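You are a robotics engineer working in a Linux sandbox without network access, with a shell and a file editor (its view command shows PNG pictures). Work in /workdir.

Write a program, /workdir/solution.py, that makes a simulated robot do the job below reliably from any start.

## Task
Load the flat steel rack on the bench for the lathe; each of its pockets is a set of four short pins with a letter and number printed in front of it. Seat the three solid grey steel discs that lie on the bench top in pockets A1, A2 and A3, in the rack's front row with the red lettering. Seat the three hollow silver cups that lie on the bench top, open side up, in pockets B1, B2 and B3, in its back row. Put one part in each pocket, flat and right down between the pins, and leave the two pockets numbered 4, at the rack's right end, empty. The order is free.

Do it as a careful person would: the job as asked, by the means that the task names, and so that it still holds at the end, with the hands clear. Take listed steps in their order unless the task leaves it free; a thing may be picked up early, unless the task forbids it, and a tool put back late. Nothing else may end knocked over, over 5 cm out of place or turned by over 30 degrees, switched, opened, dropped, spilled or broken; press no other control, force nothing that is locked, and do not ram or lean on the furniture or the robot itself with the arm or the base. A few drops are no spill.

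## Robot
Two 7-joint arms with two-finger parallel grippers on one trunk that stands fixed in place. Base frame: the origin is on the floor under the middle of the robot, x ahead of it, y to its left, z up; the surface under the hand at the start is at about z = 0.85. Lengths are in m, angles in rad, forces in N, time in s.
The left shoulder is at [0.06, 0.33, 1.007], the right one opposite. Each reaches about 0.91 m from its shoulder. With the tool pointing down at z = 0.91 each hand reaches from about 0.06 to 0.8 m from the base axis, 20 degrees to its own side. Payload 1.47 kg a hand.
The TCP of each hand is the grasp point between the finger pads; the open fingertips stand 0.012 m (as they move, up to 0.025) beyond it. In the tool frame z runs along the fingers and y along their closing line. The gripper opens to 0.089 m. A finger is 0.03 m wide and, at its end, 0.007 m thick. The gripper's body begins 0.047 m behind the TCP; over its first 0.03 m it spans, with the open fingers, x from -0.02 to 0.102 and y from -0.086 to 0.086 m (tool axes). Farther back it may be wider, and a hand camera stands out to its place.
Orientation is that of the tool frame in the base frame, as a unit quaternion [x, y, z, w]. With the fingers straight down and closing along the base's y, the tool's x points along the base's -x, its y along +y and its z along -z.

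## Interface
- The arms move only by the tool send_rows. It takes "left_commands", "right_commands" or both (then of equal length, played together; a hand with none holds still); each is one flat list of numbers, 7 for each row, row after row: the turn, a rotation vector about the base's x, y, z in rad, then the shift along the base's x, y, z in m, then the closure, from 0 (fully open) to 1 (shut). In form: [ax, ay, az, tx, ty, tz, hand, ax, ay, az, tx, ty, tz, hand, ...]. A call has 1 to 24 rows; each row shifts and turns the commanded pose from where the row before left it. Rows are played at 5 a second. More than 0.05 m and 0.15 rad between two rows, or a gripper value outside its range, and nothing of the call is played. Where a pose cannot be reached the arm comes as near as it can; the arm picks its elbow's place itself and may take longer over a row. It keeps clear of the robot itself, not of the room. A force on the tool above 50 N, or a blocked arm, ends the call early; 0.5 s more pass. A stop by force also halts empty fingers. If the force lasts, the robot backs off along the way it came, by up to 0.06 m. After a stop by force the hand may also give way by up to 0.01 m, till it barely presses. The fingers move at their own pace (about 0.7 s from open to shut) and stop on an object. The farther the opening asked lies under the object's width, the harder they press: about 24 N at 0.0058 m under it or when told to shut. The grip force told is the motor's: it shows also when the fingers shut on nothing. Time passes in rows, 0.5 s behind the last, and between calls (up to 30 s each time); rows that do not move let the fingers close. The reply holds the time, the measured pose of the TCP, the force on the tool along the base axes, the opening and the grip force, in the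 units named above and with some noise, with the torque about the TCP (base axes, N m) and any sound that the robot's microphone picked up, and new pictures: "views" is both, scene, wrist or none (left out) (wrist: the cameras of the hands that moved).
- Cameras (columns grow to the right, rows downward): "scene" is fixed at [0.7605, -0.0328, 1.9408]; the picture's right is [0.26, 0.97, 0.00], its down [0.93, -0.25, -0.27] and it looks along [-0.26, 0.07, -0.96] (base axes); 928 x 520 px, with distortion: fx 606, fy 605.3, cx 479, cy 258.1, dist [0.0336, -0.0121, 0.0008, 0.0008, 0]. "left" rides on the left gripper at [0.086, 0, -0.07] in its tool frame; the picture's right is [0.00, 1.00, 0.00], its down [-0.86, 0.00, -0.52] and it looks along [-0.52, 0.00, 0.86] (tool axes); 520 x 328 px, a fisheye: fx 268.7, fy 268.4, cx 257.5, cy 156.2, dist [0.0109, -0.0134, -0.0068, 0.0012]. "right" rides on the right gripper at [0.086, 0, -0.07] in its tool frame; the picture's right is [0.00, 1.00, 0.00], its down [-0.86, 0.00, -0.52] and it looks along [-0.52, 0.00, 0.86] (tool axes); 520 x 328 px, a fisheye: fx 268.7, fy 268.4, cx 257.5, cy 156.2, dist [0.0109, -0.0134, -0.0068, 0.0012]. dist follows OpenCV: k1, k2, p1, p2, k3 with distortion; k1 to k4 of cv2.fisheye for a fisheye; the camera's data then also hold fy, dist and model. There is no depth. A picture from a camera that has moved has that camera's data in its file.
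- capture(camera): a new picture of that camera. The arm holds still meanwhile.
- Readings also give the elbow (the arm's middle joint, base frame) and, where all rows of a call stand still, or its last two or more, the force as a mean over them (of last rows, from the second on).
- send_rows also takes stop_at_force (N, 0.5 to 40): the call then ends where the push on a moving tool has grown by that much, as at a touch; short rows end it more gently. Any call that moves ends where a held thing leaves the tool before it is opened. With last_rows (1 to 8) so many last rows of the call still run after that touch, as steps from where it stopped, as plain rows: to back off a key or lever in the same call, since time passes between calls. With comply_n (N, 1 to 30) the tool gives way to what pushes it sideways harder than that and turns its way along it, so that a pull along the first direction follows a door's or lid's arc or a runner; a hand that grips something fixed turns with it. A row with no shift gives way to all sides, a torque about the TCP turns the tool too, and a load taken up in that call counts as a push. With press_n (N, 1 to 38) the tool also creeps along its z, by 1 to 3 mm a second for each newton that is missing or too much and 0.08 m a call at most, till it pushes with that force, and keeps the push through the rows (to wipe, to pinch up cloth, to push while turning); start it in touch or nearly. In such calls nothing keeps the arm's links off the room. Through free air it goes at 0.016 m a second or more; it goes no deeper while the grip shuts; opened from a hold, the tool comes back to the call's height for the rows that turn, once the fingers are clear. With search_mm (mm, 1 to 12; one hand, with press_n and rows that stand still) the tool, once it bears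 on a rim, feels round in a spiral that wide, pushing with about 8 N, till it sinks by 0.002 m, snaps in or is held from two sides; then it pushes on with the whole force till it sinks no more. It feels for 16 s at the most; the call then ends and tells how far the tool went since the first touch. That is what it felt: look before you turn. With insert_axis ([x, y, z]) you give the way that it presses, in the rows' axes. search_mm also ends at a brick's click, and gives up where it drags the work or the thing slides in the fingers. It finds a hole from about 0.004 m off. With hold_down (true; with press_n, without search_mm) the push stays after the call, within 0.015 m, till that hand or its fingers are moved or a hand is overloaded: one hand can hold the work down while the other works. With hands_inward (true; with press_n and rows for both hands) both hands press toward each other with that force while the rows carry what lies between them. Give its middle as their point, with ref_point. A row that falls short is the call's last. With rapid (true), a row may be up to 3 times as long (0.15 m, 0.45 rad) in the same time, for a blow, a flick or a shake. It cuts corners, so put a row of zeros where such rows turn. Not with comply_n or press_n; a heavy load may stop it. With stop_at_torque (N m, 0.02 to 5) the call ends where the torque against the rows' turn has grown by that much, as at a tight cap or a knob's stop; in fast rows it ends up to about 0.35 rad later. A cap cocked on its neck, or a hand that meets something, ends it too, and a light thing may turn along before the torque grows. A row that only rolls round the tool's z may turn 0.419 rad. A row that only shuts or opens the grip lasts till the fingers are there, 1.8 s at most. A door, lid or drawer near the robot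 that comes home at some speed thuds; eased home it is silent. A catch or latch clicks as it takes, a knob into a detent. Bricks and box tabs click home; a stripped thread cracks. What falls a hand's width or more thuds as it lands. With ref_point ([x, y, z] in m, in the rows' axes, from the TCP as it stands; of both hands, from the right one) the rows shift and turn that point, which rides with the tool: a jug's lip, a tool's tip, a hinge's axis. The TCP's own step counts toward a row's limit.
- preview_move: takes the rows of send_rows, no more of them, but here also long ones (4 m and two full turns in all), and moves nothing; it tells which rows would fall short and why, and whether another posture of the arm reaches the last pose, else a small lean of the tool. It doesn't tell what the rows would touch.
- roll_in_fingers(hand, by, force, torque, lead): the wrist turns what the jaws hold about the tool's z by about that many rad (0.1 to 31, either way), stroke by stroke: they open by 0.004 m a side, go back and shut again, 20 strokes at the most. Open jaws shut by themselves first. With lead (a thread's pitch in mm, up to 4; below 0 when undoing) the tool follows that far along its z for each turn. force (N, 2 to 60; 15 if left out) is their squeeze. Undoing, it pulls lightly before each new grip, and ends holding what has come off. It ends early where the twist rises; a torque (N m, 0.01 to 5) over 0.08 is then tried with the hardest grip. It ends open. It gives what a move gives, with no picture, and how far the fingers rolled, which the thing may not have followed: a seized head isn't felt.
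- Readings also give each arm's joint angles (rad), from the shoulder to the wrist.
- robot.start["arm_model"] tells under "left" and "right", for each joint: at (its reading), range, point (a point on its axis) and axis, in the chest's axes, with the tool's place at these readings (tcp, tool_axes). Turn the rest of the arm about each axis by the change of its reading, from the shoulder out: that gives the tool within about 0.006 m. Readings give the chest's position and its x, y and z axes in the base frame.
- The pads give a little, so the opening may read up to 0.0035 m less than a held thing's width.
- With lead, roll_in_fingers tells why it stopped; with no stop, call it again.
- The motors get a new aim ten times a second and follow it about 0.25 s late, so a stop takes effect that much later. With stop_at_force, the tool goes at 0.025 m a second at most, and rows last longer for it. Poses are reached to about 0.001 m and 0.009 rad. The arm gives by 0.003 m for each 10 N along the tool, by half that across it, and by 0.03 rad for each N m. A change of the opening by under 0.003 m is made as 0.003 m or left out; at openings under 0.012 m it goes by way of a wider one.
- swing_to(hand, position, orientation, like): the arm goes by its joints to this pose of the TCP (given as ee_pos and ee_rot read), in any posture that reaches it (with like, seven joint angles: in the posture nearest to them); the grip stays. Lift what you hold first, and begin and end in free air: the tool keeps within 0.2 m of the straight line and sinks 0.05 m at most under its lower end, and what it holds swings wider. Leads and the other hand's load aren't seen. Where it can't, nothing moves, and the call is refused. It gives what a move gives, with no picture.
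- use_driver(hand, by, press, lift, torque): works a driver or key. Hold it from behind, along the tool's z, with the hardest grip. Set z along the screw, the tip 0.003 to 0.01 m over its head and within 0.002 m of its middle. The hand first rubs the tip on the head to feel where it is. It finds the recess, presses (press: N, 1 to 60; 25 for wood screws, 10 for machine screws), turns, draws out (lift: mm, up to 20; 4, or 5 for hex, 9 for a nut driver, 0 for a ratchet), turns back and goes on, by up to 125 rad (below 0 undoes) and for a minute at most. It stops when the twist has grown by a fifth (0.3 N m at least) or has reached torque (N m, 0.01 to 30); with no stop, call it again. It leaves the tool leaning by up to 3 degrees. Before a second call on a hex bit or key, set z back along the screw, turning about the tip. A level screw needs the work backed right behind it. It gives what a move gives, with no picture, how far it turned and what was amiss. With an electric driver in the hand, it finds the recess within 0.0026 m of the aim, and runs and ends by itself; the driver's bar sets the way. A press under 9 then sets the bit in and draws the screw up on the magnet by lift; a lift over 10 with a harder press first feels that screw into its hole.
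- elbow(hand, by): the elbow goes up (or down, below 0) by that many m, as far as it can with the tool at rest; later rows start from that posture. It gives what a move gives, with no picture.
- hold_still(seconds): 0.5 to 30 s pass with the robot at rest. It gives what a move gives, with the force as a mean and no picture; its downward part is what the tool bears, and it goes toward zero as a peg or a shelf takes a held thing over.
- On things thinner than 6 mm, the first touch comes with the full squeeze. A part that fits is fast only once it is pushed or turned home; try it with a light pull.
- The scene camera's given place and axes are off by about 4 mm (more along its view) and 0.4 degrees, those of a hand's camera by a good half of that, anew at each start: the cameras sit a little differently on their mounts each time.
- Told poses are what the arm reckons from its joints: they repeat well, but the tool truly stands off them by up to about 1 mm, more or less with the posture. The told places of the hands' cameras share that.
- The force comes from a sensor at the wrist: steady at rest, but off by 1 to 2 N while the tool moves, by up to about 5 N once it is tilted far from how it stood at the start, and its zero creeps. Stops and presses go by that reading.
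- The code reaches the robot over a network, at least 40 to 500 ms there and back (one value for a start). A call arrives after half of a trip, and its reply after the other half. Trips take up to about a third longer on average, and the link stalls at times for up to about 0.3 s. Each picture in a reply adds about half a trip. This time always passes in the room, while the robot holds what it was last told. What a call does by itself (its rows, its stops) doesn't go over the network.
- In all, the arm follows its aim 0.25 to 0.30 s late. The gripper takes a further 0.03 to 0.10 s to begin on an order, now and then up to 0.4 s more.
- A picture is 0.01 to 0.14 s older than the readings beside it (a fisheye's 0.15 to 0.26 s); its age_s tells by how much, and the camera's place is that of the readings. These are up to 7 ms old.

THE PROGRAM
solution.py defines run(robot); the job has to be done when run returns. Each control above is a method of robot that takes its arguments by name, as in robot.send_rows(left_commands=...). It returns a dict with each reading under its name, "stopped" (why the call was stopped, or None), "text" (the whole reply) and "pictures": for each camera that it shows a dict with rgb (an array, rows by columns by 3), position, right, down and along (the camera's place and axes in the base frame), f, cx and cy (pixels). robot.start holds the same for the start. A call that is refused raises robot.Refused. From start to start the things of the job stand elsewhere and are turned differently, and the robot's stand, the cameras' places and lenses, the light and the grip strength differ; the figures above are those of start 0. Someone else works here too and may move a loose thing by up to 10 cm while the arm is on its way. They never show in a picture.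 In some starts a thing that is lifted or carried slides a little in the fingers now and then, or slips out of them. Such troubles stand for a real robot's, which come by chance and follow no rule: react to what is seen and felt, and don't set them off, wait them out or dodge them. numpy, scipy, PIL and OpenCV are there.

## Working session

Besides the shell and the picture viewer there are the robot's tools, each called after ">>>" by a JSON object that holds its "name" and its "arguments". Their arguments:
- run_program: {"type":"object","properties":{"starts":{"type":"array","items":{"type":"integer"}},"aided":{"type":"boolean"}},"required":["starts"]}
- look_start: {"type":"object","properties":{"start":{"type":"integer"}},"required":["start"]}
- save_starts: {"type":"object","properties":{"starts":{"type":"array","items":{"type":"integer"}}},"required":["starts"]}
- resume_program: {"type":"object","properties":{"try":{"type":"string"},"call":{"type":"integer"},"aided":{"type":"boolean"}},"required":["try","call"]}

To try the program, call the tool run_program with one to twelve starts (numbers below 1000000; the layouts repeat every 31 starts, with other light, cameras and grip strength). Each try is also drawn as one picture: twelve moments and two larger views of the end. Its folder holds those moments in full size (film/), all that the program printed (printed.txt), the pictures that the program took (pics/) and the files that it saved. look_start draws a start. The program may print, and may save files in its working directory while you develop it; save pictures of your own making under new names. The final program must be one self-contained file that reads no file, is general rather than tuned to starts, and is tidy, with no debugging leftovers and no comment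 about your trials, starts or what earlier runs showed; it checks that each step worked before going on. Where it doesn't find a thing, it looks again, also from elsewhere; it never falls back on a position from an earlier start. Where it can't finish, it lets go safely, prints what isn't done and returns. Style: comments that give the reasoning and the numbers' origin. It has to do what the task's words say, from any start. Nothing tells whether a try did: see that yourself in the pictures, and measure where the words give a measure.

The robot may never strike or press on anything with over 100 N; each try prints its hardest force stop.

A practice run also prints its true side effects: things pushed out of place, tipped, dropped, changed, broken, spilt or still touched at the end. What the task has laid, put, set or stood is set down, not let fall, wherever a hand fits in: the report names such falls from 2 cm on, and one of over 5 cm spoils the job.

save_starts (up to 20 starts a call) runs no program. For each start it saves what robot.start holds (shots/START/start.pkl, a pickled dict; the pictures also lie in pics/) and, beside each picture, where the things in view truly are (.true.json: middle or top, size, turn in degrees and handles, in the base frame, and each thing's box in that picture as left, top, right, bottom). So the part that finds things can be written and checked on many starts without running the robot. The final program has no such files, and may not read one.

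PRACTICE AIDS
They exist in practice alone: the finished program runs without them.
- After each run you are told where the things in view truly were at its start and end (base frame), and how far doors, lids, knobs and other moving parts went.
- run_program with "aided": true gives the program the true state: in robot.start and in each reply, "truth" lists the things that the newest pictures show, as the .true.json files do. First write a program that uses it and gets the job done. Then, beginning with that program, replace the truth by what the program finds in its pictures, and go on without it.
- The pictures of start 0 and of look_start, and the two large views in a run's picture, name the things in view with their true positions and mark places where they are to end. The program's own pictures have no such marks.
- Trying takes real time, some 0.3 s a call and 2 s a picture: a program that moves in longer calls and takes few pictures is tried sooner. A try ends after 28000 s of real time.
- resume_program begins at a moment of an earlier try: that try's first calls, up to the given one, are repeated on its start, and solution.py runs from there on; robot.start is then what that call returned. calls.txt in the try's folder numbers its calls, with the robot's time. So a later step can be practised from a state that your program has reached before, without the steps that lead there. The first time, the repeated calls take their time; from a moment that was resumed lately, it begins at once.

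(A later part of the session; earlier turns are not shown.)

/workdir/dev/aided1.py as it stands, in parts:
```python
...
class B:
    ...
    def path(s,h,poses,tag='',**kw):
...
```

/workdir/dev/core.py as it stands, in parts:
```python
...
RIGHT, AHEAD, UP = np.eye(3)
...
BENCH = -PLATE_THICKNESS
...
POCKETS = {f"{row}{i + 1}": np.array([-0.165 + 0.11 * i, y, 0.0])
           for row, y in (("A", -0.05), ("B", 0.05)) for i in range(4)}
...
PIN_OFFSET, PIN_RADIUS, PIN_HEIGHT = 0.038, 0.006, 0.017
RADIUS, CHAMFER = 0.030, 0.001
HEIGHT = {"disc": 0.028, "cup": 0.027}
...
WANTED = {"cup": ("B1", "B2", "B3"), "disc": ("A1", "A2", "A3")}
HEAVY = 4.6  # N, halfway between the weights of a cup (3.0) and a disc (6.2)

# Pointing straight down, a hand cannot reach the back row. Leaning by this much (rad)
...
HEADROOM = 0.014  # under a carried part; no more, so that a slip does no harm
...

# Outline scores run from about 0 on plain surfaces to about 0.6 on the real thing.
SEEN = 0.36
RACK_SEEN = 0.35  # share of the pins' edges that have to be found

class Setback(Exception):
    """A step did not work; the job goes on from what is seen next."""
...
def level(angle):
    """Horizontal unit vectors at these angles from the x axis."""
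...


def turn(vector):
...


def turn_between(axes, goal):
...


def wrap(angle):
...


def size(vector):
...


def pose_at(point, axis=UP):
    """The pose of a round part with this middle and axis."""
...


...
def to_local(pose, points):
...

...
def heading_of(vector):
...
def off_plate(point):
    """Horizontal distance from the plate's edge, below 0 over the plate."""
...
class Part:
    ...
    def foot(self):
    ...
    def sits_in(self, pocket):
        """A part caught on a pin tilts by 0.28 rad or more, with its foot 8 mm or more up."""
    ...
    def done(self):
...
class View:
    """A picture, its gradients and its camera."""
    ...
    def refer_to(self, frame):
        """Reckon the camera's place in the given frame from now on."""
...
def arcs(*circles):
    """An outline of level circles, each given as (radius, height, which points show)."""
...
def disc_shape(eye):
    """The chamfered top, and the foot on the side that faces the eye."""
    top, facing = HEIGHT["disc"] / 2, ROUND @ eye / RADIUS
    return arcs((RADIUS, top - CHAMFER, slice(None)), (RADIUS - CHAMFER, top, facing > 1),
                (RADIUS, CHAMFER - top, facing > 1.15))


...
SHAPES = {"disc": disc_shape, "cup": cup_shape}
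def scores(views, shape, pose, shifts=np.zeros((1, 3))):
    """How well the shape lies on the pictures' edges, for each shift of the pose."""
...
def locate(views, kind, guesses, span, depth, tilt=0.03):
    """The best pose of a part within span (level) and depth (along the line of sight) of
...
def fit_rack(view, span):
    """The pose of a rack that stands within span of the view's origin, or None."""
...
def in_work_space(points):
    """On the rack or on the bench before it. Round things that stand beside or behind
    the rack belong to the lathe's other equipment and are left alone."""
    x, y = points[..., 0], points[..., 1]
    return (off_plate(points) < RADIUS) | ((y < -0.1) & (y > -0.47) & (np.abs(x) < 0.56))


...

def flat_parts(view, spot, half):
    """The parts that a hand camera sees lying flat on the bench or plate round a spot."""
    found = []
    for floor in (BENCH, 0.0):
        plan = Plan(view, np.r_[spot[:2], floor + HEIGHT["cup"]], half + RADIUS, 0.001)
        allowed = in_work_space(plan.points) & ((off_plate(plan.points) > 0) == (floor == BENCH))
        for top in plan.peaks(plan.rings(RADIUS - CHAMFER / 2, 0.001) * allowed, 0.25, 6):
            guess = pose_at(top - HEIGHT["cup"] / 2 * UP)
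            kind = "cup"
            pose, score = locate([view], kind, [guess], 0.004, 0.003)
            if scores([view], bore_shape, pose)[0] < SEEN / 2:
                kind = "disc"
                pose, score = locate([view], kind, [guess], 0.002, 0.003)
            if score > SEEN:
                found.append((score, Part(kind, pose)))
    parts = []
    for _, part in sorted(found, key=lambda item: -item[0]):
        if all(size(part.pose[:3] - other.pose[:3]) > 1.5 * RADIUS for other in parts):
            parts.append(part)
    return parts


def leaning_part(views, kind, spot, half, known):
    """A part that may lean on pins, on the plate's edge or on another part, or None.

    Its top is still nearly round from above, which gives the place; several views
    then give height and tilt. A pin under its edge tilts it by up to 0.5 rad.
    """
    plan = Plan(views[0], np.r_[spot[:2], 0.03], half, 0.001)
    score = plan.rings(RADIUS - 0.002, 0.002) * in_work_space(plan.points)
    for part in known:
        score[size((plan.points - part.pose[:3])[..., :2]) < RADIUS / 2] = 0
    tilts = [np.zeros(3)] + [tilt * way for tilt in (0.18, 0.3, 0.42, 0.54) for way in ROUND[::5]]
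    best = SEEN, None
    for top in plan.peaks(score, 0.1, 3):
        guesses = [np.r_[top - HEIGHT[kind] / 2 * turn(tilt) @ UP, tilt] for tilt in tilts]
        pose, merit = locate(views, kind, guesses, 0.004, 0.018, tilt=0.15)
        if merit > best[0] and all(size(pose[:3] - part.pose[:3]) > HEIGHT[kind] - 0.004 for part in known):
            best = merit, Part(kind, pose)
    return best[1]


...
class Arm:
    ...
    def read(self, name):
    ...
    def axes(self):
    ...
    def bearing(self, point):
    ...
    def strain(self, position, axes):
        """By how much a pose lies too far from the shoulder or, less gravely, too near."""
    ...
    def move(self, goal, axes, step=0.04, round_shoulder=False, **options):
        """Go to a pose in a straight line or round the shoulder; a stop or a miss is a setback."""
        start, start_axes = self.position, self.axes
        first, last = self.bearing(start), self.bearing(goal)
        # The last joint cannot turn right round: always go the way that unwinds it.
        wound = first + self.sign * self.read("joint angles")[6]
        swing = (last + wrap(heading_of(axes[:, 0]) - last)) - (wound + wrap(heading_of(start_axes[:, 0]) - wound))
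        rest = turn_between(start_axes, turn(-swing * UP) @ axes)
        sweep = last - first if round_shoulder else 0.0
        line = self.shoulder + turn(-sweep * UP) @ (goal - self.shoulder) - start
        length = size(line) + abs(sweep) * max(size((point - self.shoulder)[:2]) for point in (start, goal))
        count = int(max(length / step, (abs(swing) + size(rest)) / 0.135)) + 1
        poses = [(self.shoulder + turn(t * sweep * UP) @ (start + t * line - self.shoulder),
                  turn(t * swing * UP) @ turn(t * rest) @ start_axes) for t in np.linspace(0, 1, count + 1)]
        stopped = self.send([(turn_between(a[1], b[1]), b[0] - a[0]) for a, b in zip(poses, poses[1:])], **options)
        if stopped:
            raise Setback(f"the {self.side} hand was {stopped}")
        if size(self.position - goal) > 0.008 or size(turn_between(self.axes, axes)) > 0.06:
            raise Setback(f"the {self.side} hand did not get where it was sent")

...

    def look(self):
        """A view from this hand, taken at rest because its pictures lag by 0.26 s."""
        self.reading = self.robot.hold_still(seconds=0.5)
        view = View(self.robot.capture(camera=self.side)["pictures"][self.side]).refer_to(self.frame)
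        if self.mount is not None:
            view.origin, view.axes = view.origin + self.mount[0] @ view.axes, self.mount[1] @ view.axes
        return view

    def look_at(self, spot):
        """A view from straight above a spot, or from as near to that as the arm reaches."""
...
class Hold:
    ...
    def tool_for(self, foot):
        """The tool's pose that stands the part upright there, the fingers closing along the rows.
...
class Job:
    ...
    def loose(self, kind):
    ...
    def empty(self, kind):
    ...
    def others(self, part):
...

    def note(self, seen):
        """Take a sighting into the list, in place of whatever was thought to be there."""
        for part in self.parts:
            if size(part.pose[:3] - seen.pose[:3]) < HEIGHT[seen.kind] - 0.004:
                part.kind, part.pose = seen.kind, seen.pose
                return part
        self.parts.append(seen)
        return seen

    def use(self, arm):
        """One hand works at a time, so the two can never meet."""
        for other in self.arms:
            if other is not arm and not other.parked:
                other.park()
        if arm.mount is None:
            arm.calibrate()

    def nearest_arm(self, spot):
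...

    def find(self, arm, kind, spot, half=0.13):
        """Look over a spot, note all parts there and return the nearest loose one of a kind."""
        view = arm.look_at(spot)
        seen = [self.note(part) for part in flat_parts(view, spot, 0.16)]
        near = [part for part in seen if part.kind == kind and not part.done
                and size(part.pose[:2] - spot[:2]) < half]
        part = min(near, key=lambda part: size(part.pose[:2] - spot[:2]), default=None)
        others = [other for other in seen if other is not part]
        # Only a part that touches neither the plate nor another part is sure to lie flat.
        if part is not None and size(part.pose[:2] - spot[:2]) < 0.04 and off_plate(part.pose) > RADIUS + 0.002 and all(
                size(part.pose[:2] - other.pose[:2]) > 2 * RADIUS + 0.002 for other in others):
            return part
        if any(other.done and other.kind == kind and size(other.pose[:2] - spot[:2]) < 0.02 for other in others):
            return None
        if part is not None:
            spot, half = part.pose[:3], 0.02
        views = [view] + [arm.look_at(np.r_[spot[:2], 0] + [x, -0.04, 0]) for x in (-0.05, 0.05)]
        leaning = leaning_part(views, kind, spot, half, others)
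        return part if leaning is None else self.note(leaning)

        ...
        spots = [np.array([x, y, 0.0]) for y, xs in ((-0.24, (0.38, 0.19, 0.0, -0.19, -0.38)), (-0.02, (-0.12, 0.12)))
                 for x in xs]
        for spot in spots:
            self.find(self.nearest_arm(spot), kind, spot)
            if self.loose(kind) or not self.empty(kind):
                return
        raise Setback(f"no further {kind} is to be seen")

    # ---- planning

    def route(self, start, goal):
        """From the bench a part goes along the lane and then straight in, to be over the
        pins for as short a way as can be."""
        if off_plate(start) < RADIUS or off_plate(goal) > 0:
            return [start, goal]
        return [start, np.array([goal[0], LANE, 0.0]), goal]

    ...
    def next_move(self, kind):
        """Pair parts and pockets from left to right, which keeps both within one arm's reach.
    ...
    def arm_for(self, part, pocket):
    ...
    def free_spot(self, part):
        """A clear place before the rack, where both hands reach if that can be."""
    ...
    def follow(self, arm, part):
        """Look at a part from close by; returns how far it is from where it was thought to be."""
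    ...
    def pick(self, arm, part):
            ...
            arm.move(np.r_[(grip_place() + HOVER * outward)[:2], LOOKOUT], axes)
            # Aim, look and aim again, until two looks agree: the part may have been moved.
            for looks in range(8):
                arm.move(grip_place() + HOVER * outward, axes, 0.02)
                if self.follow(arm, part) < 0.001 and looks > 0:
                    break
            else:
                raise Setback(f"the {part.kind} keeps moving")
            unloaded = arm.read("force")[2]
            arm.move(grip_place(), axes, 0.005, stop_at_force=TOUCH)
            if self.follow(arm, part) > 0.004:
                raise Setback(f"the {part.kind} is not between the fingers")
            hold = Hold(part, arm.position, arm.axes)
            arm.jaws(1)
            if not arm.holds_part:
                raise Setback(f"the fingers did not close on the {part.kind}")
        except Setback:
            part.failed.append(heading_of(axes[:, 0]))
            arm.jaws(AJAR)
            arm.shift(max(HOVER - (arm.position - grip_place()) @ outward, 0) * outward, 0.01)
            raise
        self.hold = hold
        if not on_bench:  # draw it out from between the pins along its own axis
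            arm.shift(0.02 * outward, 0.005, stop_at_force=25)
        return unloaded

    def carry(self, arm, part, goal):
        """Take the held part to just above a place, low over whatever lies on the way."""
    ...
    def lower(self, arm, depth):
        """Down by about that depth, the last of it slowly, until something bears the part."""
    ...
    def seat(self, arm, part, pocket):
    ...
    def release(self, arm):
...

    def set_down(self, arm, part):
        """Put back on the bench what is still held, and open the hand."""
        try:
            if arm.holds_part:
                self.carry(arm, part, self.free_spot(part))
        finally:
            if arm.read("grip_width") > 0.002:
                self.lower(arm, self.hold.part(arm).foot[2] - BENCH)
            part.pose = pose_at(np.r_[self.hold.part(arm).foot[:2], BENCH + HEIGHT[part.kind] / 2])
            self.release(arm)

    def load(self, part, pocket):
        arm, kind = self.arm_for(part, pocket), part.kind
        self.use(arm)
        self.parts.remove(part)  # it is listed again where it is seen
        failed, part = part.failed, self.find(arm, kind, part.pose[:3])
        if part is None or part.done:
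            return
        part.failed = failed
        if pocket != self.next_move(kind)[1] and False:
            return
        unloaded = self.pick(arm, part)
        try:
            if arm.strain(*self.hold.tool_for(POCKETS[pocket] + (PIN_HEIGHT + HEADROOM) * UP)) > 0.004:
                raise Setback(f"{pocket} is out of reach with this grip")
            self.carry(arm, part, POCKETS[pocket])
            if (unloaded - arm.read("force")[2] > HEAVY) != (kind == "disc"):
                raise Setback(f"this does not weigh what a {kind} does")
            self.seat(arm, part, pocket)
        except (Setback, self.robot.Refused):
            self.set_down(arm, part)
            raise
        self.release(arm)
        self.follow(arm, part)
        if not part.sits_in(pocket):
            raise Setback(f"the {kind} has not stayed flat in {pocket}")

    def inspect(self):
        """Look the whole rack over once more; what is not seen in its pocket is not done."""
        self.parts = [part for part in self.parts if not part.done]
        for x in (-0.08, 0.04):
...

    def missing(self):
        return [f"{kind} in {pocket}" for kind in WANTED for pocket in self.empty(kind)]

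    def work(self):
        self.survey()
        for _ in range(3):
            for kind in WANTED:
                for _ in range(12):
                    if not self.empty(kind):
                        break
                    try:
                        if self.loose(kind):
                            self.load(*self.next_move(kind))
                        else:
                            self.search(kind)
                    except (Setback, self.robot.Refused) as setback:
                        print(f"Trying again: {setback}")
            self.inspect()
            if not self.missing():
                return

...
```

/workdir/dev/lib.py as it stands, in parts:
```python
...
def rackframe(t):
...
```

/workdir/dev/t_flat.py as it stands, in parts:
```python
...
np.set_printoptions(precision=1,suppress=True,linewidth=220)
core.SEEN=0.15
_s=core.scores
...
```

```bash
cd /workdir && python - <<'EOF'
s=open('dev/core.py').read()
old=s[s.index('            guess = pose_at(top - HEIGHT["cup"] / 2 * UP)\n'):s.index('            if score > SEEN:\n                found.append')]
new='''            fits = {kind: locate([view], kind, [pose_at(top - HEIGHT[kind] / 2 * UP)], 0.002, 0.003)
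                    for kind in SHAPES}
            # A disc's outline fits a cup too; only a cup shows the edges of a bore.
            hollow = scores([view], bore_shape, fits["cup"][0])[0] > max(SEEN, 0.6 * fits["disc"][1])
            kind = "cup" if hollow else "disc"
            pose, score = fits[kind]
'''
s=s.replace(old,new)
open('dev/core.py','w').write(s)
EOF
sed -i 's/core.SEEN=0.15/core.SEEN=0.25/; s/(.high.,.lost.)/("high","lost","after")/' dev/t_flat.py
export OMP_NUM_THREADS=1 OPENBLAS_NUM_THREADS=1; time python dev/t_flat.py
```

```text
start5 1 True 1.5s cup 0.85 b0.83 e1.6/1.4 d0.17; cup 0.76 b0.78 e0.4/-0.3 d0.04; X disc 0.31 [-215.1  -78.7]; X disc 0.29 [-234.5 -320.8];
start5 9 True 0.8s cup 0.56 b0.59 e0.9/0.2 d0.05;
start5 10 True 1.4s cup 0.82 b0.82 e0.4/0.2 d0.04; cup 0.82 b0.84 e1.0/0.6 d0.16;
start5 15 True 1.3s cup 0.82 b0.84 e1.5/1.2 d0.17; cup 0.78 b0.83 e0.5/-0.2 d0.05;
start5 16 True 1.4s cup 0.82 b0.80 e0.0/0.4 d0.04; disc 0.60 b0.02 e0.6/-1.1 d0.19; cup 0.47 b0.44 e1.1/0.5 d0.17; X disc 0.30 [ -35.7 -311.2];
start5 24 True 0.9s cup 0.52 b0.50 e0.4/-0.1 d0.05;
start5 25 False 1.2s disc 0.69 b0.02 e2.2/-5.7 d0.04; disc 0.44 b-0.01 e17.4/-1.1 d0.19; X disc 0.33 [-189.6 -404.9]; MISS cup [ 87.9 152.6];
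start5 33 True 1.5s disc 0.66 b0.01 e0.8/-4.3 d0.05; cup 0.50 b0.45 e0.8/-1.7 d0.05; WRONGcup 0.45 b0.18 e2.8/-3.7 d0.17;
start5 34 False 1.5s disc 0.81 b0.00 e1.6/-6.4 d0.04; disc 0.74 b0.00 e2.1/-5.7 d0.12; X disc 0.28 [   3.1 -403.9]; X disc 0.25 [-194.1 -400.8]; MISS cup [-99.  130.1];
start5 42 True 1.4s disc 0.63 b-0.00 e1.1/-4.6 d0.05; disc 0.60 b-0.00 e1.1/-1.3 d0.12; cup 0.58 b0.63 e0.7/0.7 d0.12; cup 0.36 b0.34 e1.7/1.1 d0.12;
start5 43 False 0.7s disc 0.54 b0.01 e0.8/-6.0 d0.04;
start5 51 True 1.3s disc 0.66 b0.01 e1.2/-1.3 d0.12; cup 0.45 b0.39 e0.2/-0.2 d0.05; disc 0.45 b-0.00 e0.5/-1.0 d0.05;
start6 1 True 1.5s cup 0.83 b0.82 e1.0/0.7 d0.17; cup 0.83 b0.85 e0.9/0.6 d0.04; disc 0.78 b0.15 e1.5/-0.7 d0.18; X disc 0.32 [-213.2  -78.2];
start6 9 True 1.3s cup 0.63 b0.63 e0.7/-0.8 d0.05;
start6 10 True 2.1s cup 0.86 b0.84 e0.4/0.6 d0.04; cup 0.82 b0.83 e1.6/1.3 d0.17; X disc 0.26 [-142.  -322.7];
start6 16 True 1.2s cup 0.80 b0.79 e1.0/1.2 d0.14; cup 0.65 b0.66 e0.9/0.8 d0.09; WRONGcup 0.29 b0.09 e3.2/0.3 d0.20;
start6 17 True 1.1s cup 0.87 b0.84 e0.3/0.5 d0.04; cup 0.64 b0.56 e0.6/0.9 d0.11;
start6 22 True 1.1s cup 0.83 b0.86 e0.3/0.0 d0.05; cup 0.62 b0.53 e0.4/0.5 d0.11;
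start6 23 False 1.3s disc 0.92 b-0.00 e1.6/-7.3 d0.04; disc 0.55 b0.04 e0.9/-0.4 d0.15; X disc 0.32 [-236.9 -401.2]; X disc 0.29 [-428.1 -400.1]; X disc 0.26 [-109.2 -402.5];
start6 31 True 1.1s disc 0.73 b0.01 e1.2/-3.5 d0.05; cup 0.45 b0.39 e0.4/-0.4 d0.05; X disc 0.26 [ -59.9 -136.9]; MISS cup [  80.3 -145.8];
start6 32 False 1.3s disc 0.82 b0.07 e1.7/-0.9 d0.15; disc 0.76 b0.04 e0.7/-1.0 d0.04; X disc 0.40 [-133.9 -417.8]; X disc 0.31 [  14.4 -450.5]; MISS cup [157.6 152.9];
start6 40 True 1.7s disc 0.72 b0.00 e0.6/-1.3 d0.12; disc 0.58 b0.00 e1.2/-3.9 d0.05; cup 0.45 b0.54 e3.0/-0.3 d0.15; cup 0.41 b0.40 e1.8/0.9 d0.12; X disc 0.26 [  52.7 -138.8];
start6 41 False 1.0s disc 0.76 b0.02 e1.3/-1.4 d0.04; X disc 0.39 [  51.2 -445.2]; X disc 0.30 [ -26.9 -407. ]; MISS cup [ 15.  154.7];
start6 49 True 2.0s disc 0.61 b0.00 e0.3/-0.7 d0.12; disc 0.50 b-0.00 e1.1/-0.8 d0.05; WRONGcup 0.40 b0.17 e1.0/0.0 d0.17; X disc 0.28 [ 155.8 -137.2]; MISS cup [-140.3 -144.6];
start21 1 True 1.6s cup 0.82 b0.82 e0.8/0.6 d0.16; cup 0.77 b0.75 e1.0/1.3 d0.03; X disc 0.34 [-213.6  -80.2];
start21 9 True 0.8s cup 0.60 b0.59 e0.6/0.0 d0.05;
start21 10 True 1.3s cup 0.89 b0.89 e0.1/3.0 d0.04; cup 0.84 b0.83 e0.8/1.3 d0.16; disc 0.38 b0.05 e1.0/-0.9 d0.18; X disc 0.27 [-195.7  -78.6];
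start21 18 True 1.2s cup 0.54 b0.53 e0.5/0.1 d0.05; cup 0.44 b0.51 e0.7/0.2 d0.12;
start21 19 True 1.2s cup 0.86 b0.86 e0.3/0.5 d0.04; disc 0.63 b0.04 e2.0/-1.1 d0.16;
start21 27 True 1.2s cup 0.57 b0.57 e0.4/0.1 d0.05; cup 0.45 b0.53 e1.4/-2.2 d0.12;
start21 28 False 1.5s disc 0.92 b0.00 e3.7/-6.7 d0.04; disc 0.78 b0.14 e2.7/-1.1 d0.20;
start21 36 True 1.4s disc 0.73 b0.00 e0.6/-4.1 d0.05; cup 0.65 b0.70 e1.6/-2.4 d0.12; cup 0.46 b0.39 e0.3/-1.9 d0.05; X disc 0.31 [ 0.2 42.9]; X disc 0.25 [ -64.5 -136.7];
start21 37 False 1.5s disc 0.69 b0.02 e3.4/-5.1 d0.04; X disc 0.33 [ -40.  -405.6]; X disc 0.32 [  38.7 -404.9];
start21 42 False 1.2s disc 0.52 b0.02 e4.2/-1.1 d0.03; X disc 0.34 [ -43.8 -403.6]; X disc 0.27 [  47.4 -405.5]; MISS disc [113.9 145.5];
start21 43 True 1.5s disc 0.76 b-0.00 e1.6/-5.7 d0.03; X disc 0.33 [206.9 -76.7]; X disc 0.25 [ 450.1 -102.7];
start21 51 True 1.7s WRONGcup 0.63 b0.38 e0.5/-3.7 d0.05; disc 0.46 b0.00 e0.2/-4.0 d0.05; cup 0.38 b0.44 e0.9/0.6 d0.12; X disc 0.28 [ -45.7 -135.5]; X disc 0.26 [ 157.9 -137.5];
real	0m50.477s
user	0m43.933s
sys	0m1.308s
```

```bash
cd /workdir && python - <<'EOF'
s=open('dev/core.py').read()
s=s.replace('''    return arcs((RADIUS, top - CHAMFER, slice(None)), (RADIUS - CHAMFER, top, facing > 1),
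''','''    return arcs((RADIUS - CHAMFER, top, slice(None)), (RADIUS, top - CHAMFER, facing > 1),
''')
s=s.replace("(y > -0.47)","(y > -0.385)")
open('dev/core.py','w').write(s)
EOF
cat > dev/t_held5.py <<'EOF'
import sys,time,pickle; sys.path.insert(0,'dev')
import core
from core import *
from lib import rackframe
np.set_printoptions(precision=2,suppress=True,linewidth=220)
E={}
for r in ['004_start5','004_start6','004_start21']:
    L=pickle.load(open(f'runs/{r}/log.pkl','rb'))
    o,u,v_=rackframe(L[0]['truth']);yaw=np.arctan2(u[1],u[0]);F=np.r_[o[:2],0.862,0,0,yaw]
    for i,e in enumerate(L):
        if e['tag'] not in('over','seated','after','low','around'):continue
        h=e['cam'];kind='cup' if 'cup' in e['name'] else 'disc'
        if e['tag'] in('over','seated') and e['last'][h+'_grip_width']<0.05:continue
        v=View(e['pic']).refer_to(F);rk=fit_rack(v,0.006)
        if rk is not None:v.refer_to(rk)
        tcp=np.array(e['last'][h+'_ee_pos'])
        tt=min([t for t in e['truth'] if t['name']==e['name']],key=lambda t:np.linalg.norm(t['centre']-tcp))
        c=to_local(F,np.array(tt['centre']));c[2]=(np.mean(tt['foot_top_z'])+tt['centre'][2])/2-0.862
        g=pose_at(c+np.random.uniform(-1,1,3)*[0.003,0.003,0.002])
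        p,s=locate([v],kind,[g],0.009,0.01 if e['tag'] in('over','seated') else 0.003,tilt=0.06)
        E.setdefault((kind,e['tag'],rk is not None),[]).append([*(p[:3]-c)*1000,*p[3:5],s])
for k in sorted(E):
    a=np.array(E[k]);print(k,len(a),'mean',a.mean(0),'sd',a.std(0),'max',np.abs(a).max(0)[:5],'min score',a[:,5].min().round(2))
EOF
export OMP_NUM_THREADS=1 OPENBLAS_NUM_THREADS=1; (python dev/t_flat.py | grep -E "False|WRONG|X " > /tmp/a.txt &  time python dev/t_held5.py; wait; cat /tmp/a.txt)
```

```text
('cup', 'after', True) 6 mean [-0.12 -0.2  -0.78  0.01  0.    0.57] sd [0.4  0.34 0.41 0.01 0.01 0.04] max [0.84 0.72 1.31 0.02 0.01] min score 0.51
('cup', 'around', True) 9 mean [ 0.44 -0.16 -0.55 -0.    0.01  0.61] sd [1.28 0.67 0.93 0.01 0.01 0.03] max [3.87 1.29 2.37 0.01 0.03] min score 0.56
('cup', 'low', True) 9 mean [ 0.25 -0.15 -0.53  0.01  0.01  0.64] sd [0.38 0.35 0.8  0.01 0.01 0.04] max [1.09 0.89 2.03 0.03 0.02] min score 0.58
('cup', 'over', True) 12 mean [ 0.25 -0.26 -1.08 -0.    0.01  0.59] sd [0.69 0.48 0.68 0.   0.   0.03] max [1.68 1.01 2.48 0.01 0.01] min score 0.53
('cup', 'seated', True) 6 mean [ 0.19 -0.26 -0.69 -0.    0.01  0.56] sd [0.22 0.46 0.36 0.   0.   0.03] max [0.4  1.04 1.12 0.01 0.01] min score 0.51
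('disc', 'after', True) 8 mean [-0.19  0.04 -0.64 -0.   -0.    0.61] sd [0.32 0.51 1.34 0.   0.01 0.12] max [0.79 1.3  2.27 0.01 0.01] min score 0.45
('disc', 'around', False) 8 mean [ 0.55  0.35  0.71 -0.    0.    0.74] sd [1.51 0.66 1.04 0.01 0.01 0.07] max [2.66 1.26 1.89 0.02 0.02] min score 0.64
('disc', 'around', True) 1 mean [ 0.42 -0.74 -0.66 -0.01 -0.01  0.66] sd [0. 0. 0. 0. 0. 0.] max [0.42 0.74 0.66 0.01 0.01] min score 0.66
('disc', 'low', False) 8 mean [-1.01  1.59  0.98 -0.01 -0.    0.72] sd [4.35 3.18 2.28 0.01 0.01 0.26] max [12.01  9.83  5.14  0.04  0.01] min score 0.07
('disc', 'low', True) 1 mean [ 0.78 -0.04 -0.47 -0.01  0.    0.67] sd [0. 0. 0. 0. 0. 0.] max [0.78 0.04 0.47 0.01 0.  ] min score 0.67
('disc', 'over', True) 16 mean [-0.14 -0.1  -0.97  0.    0.    0.61] sd [0.62 0.34 0.43 0.01 0.   0.05] max [1.37 0.7  1.6  0.01 0.01] min score 0.54
('disc', 'seated', True) 8 mean [-0.11 -0.03 -0.92 -0.    0.01  0.63] sd [0.24 0.51 0.41 0.01 0.01 0.04] max [0.43 1.15 1.53 0.03 0.01] min score 0.54
start5 1 True 1.8s cup 0.85 b0.83 e1.6/1.4 d0.17; cup 0.76 b0.78 e0.4/-0.3 d0.04; X disc 0.30 [-215.2  -78.6]; X disc 0.29 [-233.8 -320.5];
start5 16 True 1.5s cup 0.82 b0.80 e0.0/0.4 d0.04; disc 0.60 b0.02 e0.6/-1.1 d0.19; cup 0.47 b0.44 e1.1/0.5 d0.17; X disc 0.32 [ -35.7 -311.2];
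start5 25 False 1.0s disc 0.71 b0.00 e2.2/-1.7 d0.04; disc 0.45 b0.00 e17.4/-1.1 d0.19; MISS cup [ 87.9 152.6];
start5 33 True 1.6s disc 0.67 b0.00 e0.2/-0.9 d0.05; cup 0.50 b0.45 e0.8/-1.7 d0.05; WRONGcup 0.46 b0.17 e0.8/0.1 d0.17; X disc 0.27 [ -63.5 -140.8];
start5 34 False 0.7s disc 0.79 b0.01 e1.3/-1.8 d0.04; disc 0.74 b0.00 e1.9/-4.8 d0.12; MISS cup [-99.  130.1];
start5 43 False 0.7s disc 0.53 b0.00 e0.2/-1.2 d0.04;
start6 1 True 1.1s cup 0.83 b0.82 e1.0/0.7 d0.17; cup 0.83 b0.85 e0.9/0.6 d0.04; disc 0.79 b0.17 e0.7/-0.2 d0.18; X disc 0.30 [-215.9  -79. ];
start6 10 True 0.7s cup 0.86 b0.84 e0.4/0.6 d0.04; cup 0.82 b0.83 e1.6/1.3 d0.17; X disc 0.27 [-144.6 -323.1];
start6 16 True 0.8s cup 0.80 b0.79 e1.0/1.2 d0.14; cup 0.65 b0.66 e0.9/0.8 d0.09; WRONGcup 0.28 b0.12 e2.7/0.5 d0.20;
start6 23 False 0.7s disc 0.91 b-0.00 e1.7/-5.5 d0.04; disc 0.56 b0.03 e1.1/-0.3 d0.15;
start6 31 True 0.6s disc 0.78 b0.00 e0.5/-1.5 d0.05; cup 0.45 b0.39 e0.4/-0.4 d0.05; X disc 0.27 [ -59.9 -137. ]; MISS cup [  80.3 -145.8];
start6 32 False 0.5s disc 0.82 b0.01 e2.6/-1.4 d0.15; disc 0.72 b0.01 e2.3/-5.4 d0.04; MISS cup [157.6 152.9];
start6 40 True 1.1s disc 0.74 b0.00 e1.1/-1.5 d0.12; disc 0.63 b0.00 e0.3/-1.2 d0.05; cup 0.45 b0.54 e3.0/-0.3 d0.15; cup 0.41 b0.40 e1.8/0.9 d0.12; X disc 0.25 [  52.8 -138.7];
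start6 41 False 0.5s disc 0.78 b0.03 e1.2/3.9 d0.04; MISS cup [ 15.  154.7];
start6 49 True 1.1s disc 0.64 b-0.00 e0.7/-0.9 d0.12; disc 0.49 b-0.00 e0.4/-0.7 d0.05; WRONGcup 0.39 b0.17 e1.2/-0.2 d0.17; X disc 0.27 [ 159.2 -140. ]; MISS cup [-140.3 -144.6];
start21 1 True 1.0s cup 0.82 b0.82 e0.8/0.6 d0.16; cup 0.77 b0.75 e1.0/1.3 d0.03; X disc 0.34 [-213.6  -80.2];
start21 10 True 0.9s cup 0.89 b0.89 e0.1/3.0 d0.04; cup 0.84 b0.83 e0.8/1.3 d0.16; disc 0.39 b0.04 e0.4/-1.1 d0.18; X disc 0.25 [-194.1  -79.1];
start21 28 False 0.7s disc 0.91 b0.00 e3.9/-5.2 d0.04; disc 0.78 b0.15 e2.9/-1.2 d0.20;
start21 36 True 0.8s disc 0.76 b0.00 e0.2/-0.6 d0.05; cup 0.65 b0.70 e1.6/-2.4 d0.12; cup 0.46 b0.39 e0.3/-1.9 d0.05; X disc 0.30 [ 0.3 42.6]; X disc 0.27 [ -63.9 -136.6]; X disc 0.25 [-270.4 -137.1];
start21 37 False 0.4s disc 0.68 b0.02 e2.8/-0.3 d0.04;
start21 42 False 0.4s disc 0.54 b-0.00 e2.8/-0.9 d0.03; MISS disc [113.9 145.5];
start21 43 True 0.6s disc 0.78 b-0.00 e1.0/-0.5 d0.03; X disc 0.32 [206.9 -76.9]; X disc 0.26 [ 450.1 -102.7];
start21 51 True 1.0s WRONGcup 0.62 b0.30 e0.9/-0.1 d0.05; disc 0.48 b0.00 e0.4/-0.7 d0.05; cup 0.38 b0.44 e0.9/0.6 d0.12; X disc 0.28 [ -45.7 -135.5]; X disc 0.27 [ 158.4 -137.5];
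real	0m21.821s
user	0m16.669s
sys	0m3.124s
```

```bash
cd /workdir && python - <<'EOF'
s=open('dev/core.py').read()
def rep(a,b,new):
    global s
    i=s.index(a);j=s.index(b,i)
    s=s[:i]+new+s[j:]
s=s.replace('HEAVY = 4.6  # N, halfway between the weights of a cup (3.0) and a disc (6.2)\n','')
rep('# Outline scores run','RACK_SEEN','''# Outlines score 0.5 to 0.9 on a part in plain view and up to about 0.3 on clutter.
SEEN, SURE = 0.33, 0.42  # for a part where one is expected, and anywhere else
''')
rep('            # A disc\'s outline fits a cup too','            kind = "cup" if hollow','''            # A disc's outline fits a cup too, but then the edges of a bore show within it.
            hollow = fits["cup"][1] > fits["disc"][1] or scores([view], bore_shape, fits["disc"][0])[0] > 0.22
''')
s=s.replace('''            if score > SEEN:
                found.append''','''            if score > SURE:
                found.append''')
s=s.replace('def flat_parts(view, spot, half):','def flat_parts(view, spot):').replace('floor + HEIGHT["cup"]], half + RADIUS, 0.001)','floor + HEIGHT["cup"]], 0.18, 0.001)')
s=s.replace("best = SEEN, None","best = SURE, None")
rep('        first, last = self.bearing(start), self.bearing(goal)\n','        line = self.shoulder','''        sweep = swing = 0.0
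        if round_shoulder:
            # The last joint cannot turn right round, so the hand turns the way that unwinds it.
            first, last = self.bearing(start), self.bearing(goal)
            wound = first + self.sign * self.read("joint angles")[6]
            sweep = last - first
            swing = last + wrap(heading_of(axes[:, 0]) - last) - wound - wrap(heading_of(start_axes[:, 0]) - wound)
        rest = turn_between(start_axes, turn(-swing * UP) @ axes)
''')
rep('    def look(self):','        if self.mount is not None','''    def rest(self):
        self.reading = self.robot.hold_still(seconds=0.5)

    def look(self):
        """A view from this hand, taken at rest because its pictures lag by up to 0.26 s."""
        self.rest()
        view = View(self.robot.capture(camera=self.side)["pictures"][self.side]).refer_to(self.frame)
''')
s=s.replace('''                self.robot.hold_still(seconds=0.5)
                yield''','''                arm.rest()
                yield''')
rep('    def note(self, seen):','    def use(self','''    def listed_at(self, seen):
        """The listed part that a sighting must be, as two parts cannot share that space."""
        return next((part for part in self.parts if size(part.pose[:3] - seen.pose[:3]) < 0.8 * RADIUS), None)

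''')
rep('    def find(self, arm, kind, spot','    # ---- planning','''    def find(self, arm, kind, spot):
        """Look over a spot for a part of this kind that is not listed, and list all that is seen."""
        view, new = arm.look_at(spot), []
        for seen in flat_parts(view, spot):
            part = self.listed_at(seen)
            if part is None:
                new.append(seen)
            elif not part.done and size((seen.pose[:3] - view.origin)[:2]) < 0.13:  # not hidden by a finger
                part.kind, part.pose = seen.kind, seen.pose
        self.parts += new
        part = min(new, key=lambda part: size(part.pose[:2] - spot[:2]), default=None)
        if part is not None and size(part.pose[:2] - spot[:2]) < 0.13:
            # Only a part that touches neither the plate nor another part is sure to lie flat.
            if part.done or off_plate(part.pose) > RADIUS + 0.002 and all(
                    size(part.pose[:2] - other.pose[:2]) > 2 * RADIUS + 0.002 for other in self.others(part)):
                return part
            self.parts.remove(part)
            kind, spot, half = part.kind, part.pose[:3], 0.02
        else:
            part, half = None, 0.12
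        views = [view] + [arm.look_at(spot + [x, -0.04, 0]) for x in (-0.05, 0.05)]
        part = leaning_part(views, kind, spot, half, self.parts) or part
        if part is not None:
            self.parts.append(part)
        return part

    def search(self, kind):
        """Go over the bench and the rack with the hand cameras until a part of this kind turns up."""
        rows = (-0.24, (0.38, 0.19, 0.0, -0.19, -0.38)), (-0.03, (-0.12, 0.12))
        for spot in (np.array([x, y, 0.0]) for y, xs in rows for x in xs):
            self.find(self.nearest_arm(spot), kind, spot)
            if self.loose(kind) or not self.empty(kind):
                return True
        return False

''')
s=s.replace('''            unloaded = arm.read("force")[2]
''','').replace('''        return unloaded
''','')
rep('    def set_down(self','    def missing(self','''    def set_down(self, arm, part):
        """Put back on the bench what is still held, and open the hand."""
        arm.rest()
        try:
            if arm.holds_part:
                self.carry(arm, part, self.free_spot(part))
        finally:
            if arm.read("grip_width") > 0.003 and arm.read("gripper_force") > 5:
                self.lower(arm, self.hold.part(arm).foot[2] - BENCH)
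            part.pose = pose_at(np.r_[self.hold.part(arm).foot[:2], BENCH + HEIGHT[part.kind] / 2])
            self.release(arm)

    def load(self, listed, pocket):
        arm = self.arm_for(listed, pocket)
        self.use(arm)
        self.parts.remove(listed)  # it is listed again where it is seen
        part = self.find(arm, listed.kind, listed.pose[:3])
        if part is None or part.done or part.kind != listed.kind or size(part.pose[:2] - listed.pose[:2]) > 0.03:
            return  # things are not as they were thought to be: plan anew
        part.failed = listed.failed
        self.pick(arm, part)
        try:
            if arm.strain(*self.hold.tool_for(POCKETS[pocket] + (PIN_HEIGHT + HEADROOM) * UP)) > 0.004:
                raise Setback(f"{pocket} is out of reach with this hand and grip")
            self.carry(arm, part, POCKETS[pocket])
            self.seat(arm, part, pocket)
        except (Setback, self.robot.Refused):
            self.set_down(arm, part)
            raise
        self.release(arm)
        try:
            self.follow(arm, part)
        except Setback:
            part.pose[2] += PIN_HEIGHT
            raise
        if not part.sits_in(pocket):
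            raise Setback(f"the {part.kind} has not stayed flat in {pocket}")

    def inspect(self):
        """Look the rack over once more; a part that is not seen in its pocket is not done."""
        unseen = [part for part in self.parts if part.done]
        for x in (-0.11, 0.0, -0.17, 0.06):
            due = [part for part in unseen if abs(part.pose[0] - x) < 0.07]
            if due:
                spot = np.array([x, 0.0, 0.0])
                view = self.nearest_arm(spot).look_at(spot)
                for part in due:
                    pose, score = locate([view], part.kind, [part.pose], 0.004, 0.004)
                    if score > SEEN and Part(part.kind, pose).done:
                        unseen.remove(part)
        self.parts = [part for part in self.parts if part not in unseen]

''')
rep('                for _ in range(12):','            self.inspect()','''                for _ in range(15):
                    try:
                        if not self.empty(kind) or not (self.loose(kind) or self.search(kind)):
                            break
                        if self.empty(kind):
                            self.load(*self.next_move(kind))
                    except (Setback, self.robot.Refused) as setback:
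                        print(f"Trying again: {setback}")
''')
open('dev/core.py','w').write(s)
EOF
cat > dev/wrap.py <<'EOF'


# ======================= DEV WRAPPER =======================
import pickle as _pk, time as _time, traceback as _tb
np.set_printoptions(precision=1, suppress=True, linewidth=200)
_L = dict(f=None, truth=None, views=[], F=None, clock=0, job=None, n=0, calls=0)
def _log(*a):
    print(f"[{_L['calls']} {_L['clock']:.1f}]", *a, file=_L['f'], flush=True)
def _true():
    if not _L['truth'] or _L['F'] is None: return []
    return [('cup' if 'cup' in t['name'] else 'disc', to_local(_L['F'], np.array(t['centre'], float)), t['tilt'])
            for t in _L['truth'] if t['name'] in ('steel billet', 'turned bearing cup')]
def _fmt(kind, pose):
    s = f"{kind} {pose[:3]*1000} t{np.degrees(pose[3:5])}"
    T = _true()
    if T:
        k, c, tilt = min(T, key=lambda t: size(t[1] - pose[:3]))
        s += f" <{k} err {(pose[:3]-c)*1000} tilt {tilt}>"
    return s
class _Robot:
    def __init__(s, r):
        s._r = r; s.start = r.start; s.Refused = r.Refused
        for t in r.start.get('truth', []):
            if t['name'] == 'rack pocket a1':
                y = np.radians(t['yaw']); o = np.array(t['top']) + 0.165 * level(y) + 0.05 * level(y + np.pi / 2)
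                _L['F'] = np.r_[o, 0, 0, y]
    def __getattr__(s, name):
        def call(**kw):
            _L['calls'] += 1
            try: r = getattr(s._r, name)(**kw)
            except s.Refused as e:
                _log('REFUSED', name, e); raise
            _L['clock'] = r.get('clock', _L['clock'])
            if name == 'capture':
                _L['truth'] = r.get('truth'); _L['n'] += 1
            if name == 'send_rows':
                h = 'left' if 'left_commands' in kw else 'right'
                ex = [l for l in r['text'].split('\n') if l and not l.startswith(('left', 'right', 'clock', 'chest', 'truth'))]
                _log('   rows', h, len(kw[h + '_commands']) // 7, {k: v for k, v in kw.items() if 'commands' not in k} or '', r[h + '_ee_pos'], 'q', np.array(r[h + '_joint angles']), 'F', r[h + '_force'], r[h + '_grip_width'], r[h + '_gripper_force'], '!!' + str(ex)[:300] if ex else '')
            return r
        return call
def _wrap(owner, name, show):
    f = owner[name] if isinstance(owner, dict) else getattr(owner, name)
    def g(*a, **k):
        _L['depth'] = _L.get('depth', 0) + (name in ('flat_parts', 'leaning_part')); t0 = _time.process_time()
        try: r = f(*a, **k)
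        except Setback as e:
            if name in ('load', 'survey', 'search', 'inspect'): _log('SETBACK', name, e)
            raise
        finally: _L['depth'] -= (name in ('flat_parts', 'leaning_part'))
        m = show(r, *a, **k)
        if m: _log(name, m, f'({_time.process_time()-t0:.1f}s)')
        return r
    if isinstance(owner, dict): owner[name] = g
    else: setattr(owner, name, g)
def _look(v, arm):
    _L['views'].append(dict(n=_L['n'], side=arm.side, pic=v.lens, origin=v.origin, axes=v.axes, true=_true(), tcp=arm.position, tool=arm.axes, frame=arm.frame, F=_L['F'], caller=_tb.extract_stack()[-4].name + '/' + _tb.extract_stack()[-3].name))
    return f"#{_L['n']} {arm.side} {arm.position*1000}"
_G = globals()
_wrap(_G, 'locate', lambda r, *a, **k: None if _L['depth'] and len(a[0]) == 1 else f"{r[1]:.2f} " + _fmt(a[1], r[0]))
_wrap(_G, 'fit_rack', lambda r, *a: 'None' if r is None else str(r * 1000))
_wrap(_G, 'search_rack', lambda r, *a: 'None' if r is None else str(r * 1000))
_wrap(_G, 'flat_parts', lambda r, v, *a: '; '.join(f"{scores([v],SHAPES[p.kind],p.pose)[0]:.2f} " + _fmt(p.kind, p.pose) for p in r) or 'none')
_wrap(_G, 'parts_in_scene', lambda r, *a: '; '.join(_fmt(p.kind, p.pose) for p in r) or 'none')
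_wrap(_G, 'leaning_part', lambda r, *a: 'None' if r is None else _fmt(r.kind, r.pose))
_wrap(Arm, 'look', _look)
_wrap(Job, 'next_move', lambda r, *a: '=========== ' + _fmt(r[0].kind, r[0].pose) + ' -> ' + r[1])
_wrap(Job, 'plan_grip', lambda r, *a: f"heading {heading_of(r[0][:,0]):.2f} z {r[0][:,2]*100} offset {r[1]*1000}")
for _n in ('load', 'survey', 'search', 'inspect'): _wrap(Job, _n, lambda r, *a: 'ended')
_run = run
def run(robot):
    _L['f'] = open('log.txt', 'w')
    try: _run(_Robot(robot))
    except Exception:
        _log(_tb.format_exc()); raise
    finally: _pk.dump(_L['views'], open('views.pkl', 'wb'))
EOF
cat dev/core.py dev/wrap.py > solution.py; python -c "import solution"
```

```text
(no output)
```

>>> {"name": "run_program", "arguments": {"starts": [0,2], "aided": true}}

```text
start 0: the program ran to its end; ended at 715 s after 416 calls; force stops 0; side effects: none; picture: runs/005_start0/film.png
truly, at the start (base frame, m): turned bearing cup middle [0.5, 0.1, 0.863], turned -90.0 degrees; rack pocket b1 top [0.715, -0.035, 0.862], turned -90.0 degrees; turned bearing cup middle [0.5, -0.06, 0.863], turned -90.0 degrees; rack pocket b2 top [0.715, -0.145, 0.862], turned -90.0 degrees; turned bearing cup middle [0.5, -0.22, 0.863], turned -90.0 degrees; rack pocket b3 top [0.715, -0.255, 0.862], turned -90.0 degrees; steel billet middle [0.384, 0.2, 0.864], turned 121.0 degrees; rack pocket a1 top [0.615, -0.035, 0.862], turned -90.0 degrees; steel billet middle [0.397, -0.206, 0.864], turned 171.0 degrees; rack pocket a2 top [0.615, -0.145, 0.862], turned -90.0 degrees; steel billet middle [0.372, -0.416, 0.864], turned 135.0 degrees; rack pocket a3 top [0.615, -0.255, 0.862], turned -90.0 degrees; pass tray middle [0.645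, 0.405, 0.877], turned -90.0 degrees
truly, at the end (base frame, m): turned bearing cup middle [0.716, -0.035, 0.875], turned -93.0 degrees; rack pocket b1 top [0.715, -0.035, 0.862], turned -90.0 degrees; turned bearing cup middle [0.716, -0.145, 0.875], turned -91.0 degrees; rack pocket b2 top [0.715, -0.145, 0.862], turned -90.0 degrees; turned bearing cup middle [0.715, -0.255, 0.875], turned -90.0 degrees; rack pocket b3 top [0.715, -0.255, 0.862], turned -90.0 degrees; steel billet middle [0.615, -0.034, 0.876], turned 121.0 degrees; rack pocket a1 top [0.615, -0.035, 0.862], turned -90.0 degrees; steel billet middle [0.397, -0.206, 0.864], turned 171.0 degrees; rack pocket a2 top [0.615, -0.145, 0.862], turned -90.0 degrees; steel billet middle [0.615, -0.256, 0.876], turned 113.0 degrees; rack pocket a3 top [0.615, -0.255, 0.862], turned -90.0 degrees
truly, parts that move: parts scale tare button slides from 0 (shut) to 2 (open) mm: -0 at the start, -0 to -0 on the way, -0 at the end; gauge plunger slides from 0 (shut) to 80 (open) mm: -0 at the start, -0 to -0 on the way, -0 at the end; right bench drawer slides from 0 (shut) to 380 (open) mm: 0 at the start, 0 to 0 on the way, 0 at the end; spray bottle trigger turns from 0 (shut) to 20 (open) degrees: -0 at the start, -0 to -0 on the way, -0 at the end; left bench drawer slides from 0 (shut) to 380 (open) mm: 0 at the start, 0 to 0 on the way, 0 at the end
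Not done: disc in A2

start 2: the program ran to its end; ended at 383 s after 220 calls; force stops 0; side effects: none; picture: runs/005_start2/film.png
truly, at the start (base frame, m): turned bearing cup middle [0.5, 0.05, 0.863], turned -90.0 degrees; rack pocket b1 top [0.715, -0.085, 0.862], turned -90.0 degrees; turned bearing cup middle [0.5, -0.11, 0.863], turned -90.0 degrees; rack pocket b2 top [0.715, -0.195, 0.862], turned -90.0 degrees; turned bearing cup middle [0.5, -0.27, 0.863], turned -90.0 degrees; rack pocket b3 top [0.715, -0.305, 0.862], turned -90.0 degrees; steel billet middle [0.317, -0.206, 0.864], turned 25.0 degrees; rack pocket a1 top [0.615, -0.085, 0.862], turned -90.0 degrees; steel billet middle [0.501, -0.349, 0.864], turned 175.0 degrees; rack pocket a2 top [0.615, -0.195, 0.862], turned -90.0 degrees; steel billet middle [0.351, -0.457, 0.864], turned 140.0 degrees; rack pocket a3 top [0.615, -0.305, 0.862], turned -90.0 degrees; parts scale tare button middle [0.589, 0.055, 0.869], slid to -0.0 (shut 0.0, open 0.002)
truly, at the end (base frame, m): turned bearing cup middle [0.716, -0.085, 0.875], turned -90.0 degrees; rack pocket b1 top [0.715, -0.085, 0.862], turned -90.0 degrees; turned bearing cup middle [0.716, -0.195, 0.875], turned -87.0 degrees; rack pocket b2 top [0.715, -0.195, 0.862], turned -90.0 degrees; turned bearing cup middle [0.715, -0.305, 0.875], turned -45.0 degrees; rack pocket b3 top [0.715, -0.305, 0.862], turned -90.0 degrees; steel billet middle [0.616, -0.085, 0.876], turned 25.0 degrees; rack pocket a1 top [0.615, -0.085, 0.862], turned -90.0 degrees; steel billet middle [0.615, -0.195, 0.876], turned 175.0 degrees; rack pocket a2 top [0.615, -0.195, 0.862], turned -90.0 degrees; steel billet middle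 [0.615, -0.305, 0.876], turned 117.0 degrees; rack pocket a3 top [0.615, -0.305, 0.862], turned -90.0 degrees
truly, parts that move: parts scale tare button slides from 0 (shut) to 2 (open) mm: -0 at the start, -0 to -0 on the way, -0 at the end; left bench drawer slides from 0 (shut) to 380 (open) mm: 0 at the start, 0 to 0 on the way, 0 at the end; gauge plunger slides from 0 (shut) to 80 (open) mm: -0 at the start, -0 to -0 on the way, -0 at the end; right bench drawer slides from 0 (shut) to 380 (open) mm: 0 at the start, 0 to 0 on the way, 0 at the end; spray bottle trigger turns from 0 (shut) to 20 (open) degrees: -0 at the start, -0 to -0 on the way, -0 at the end
All six parts are seated.
```

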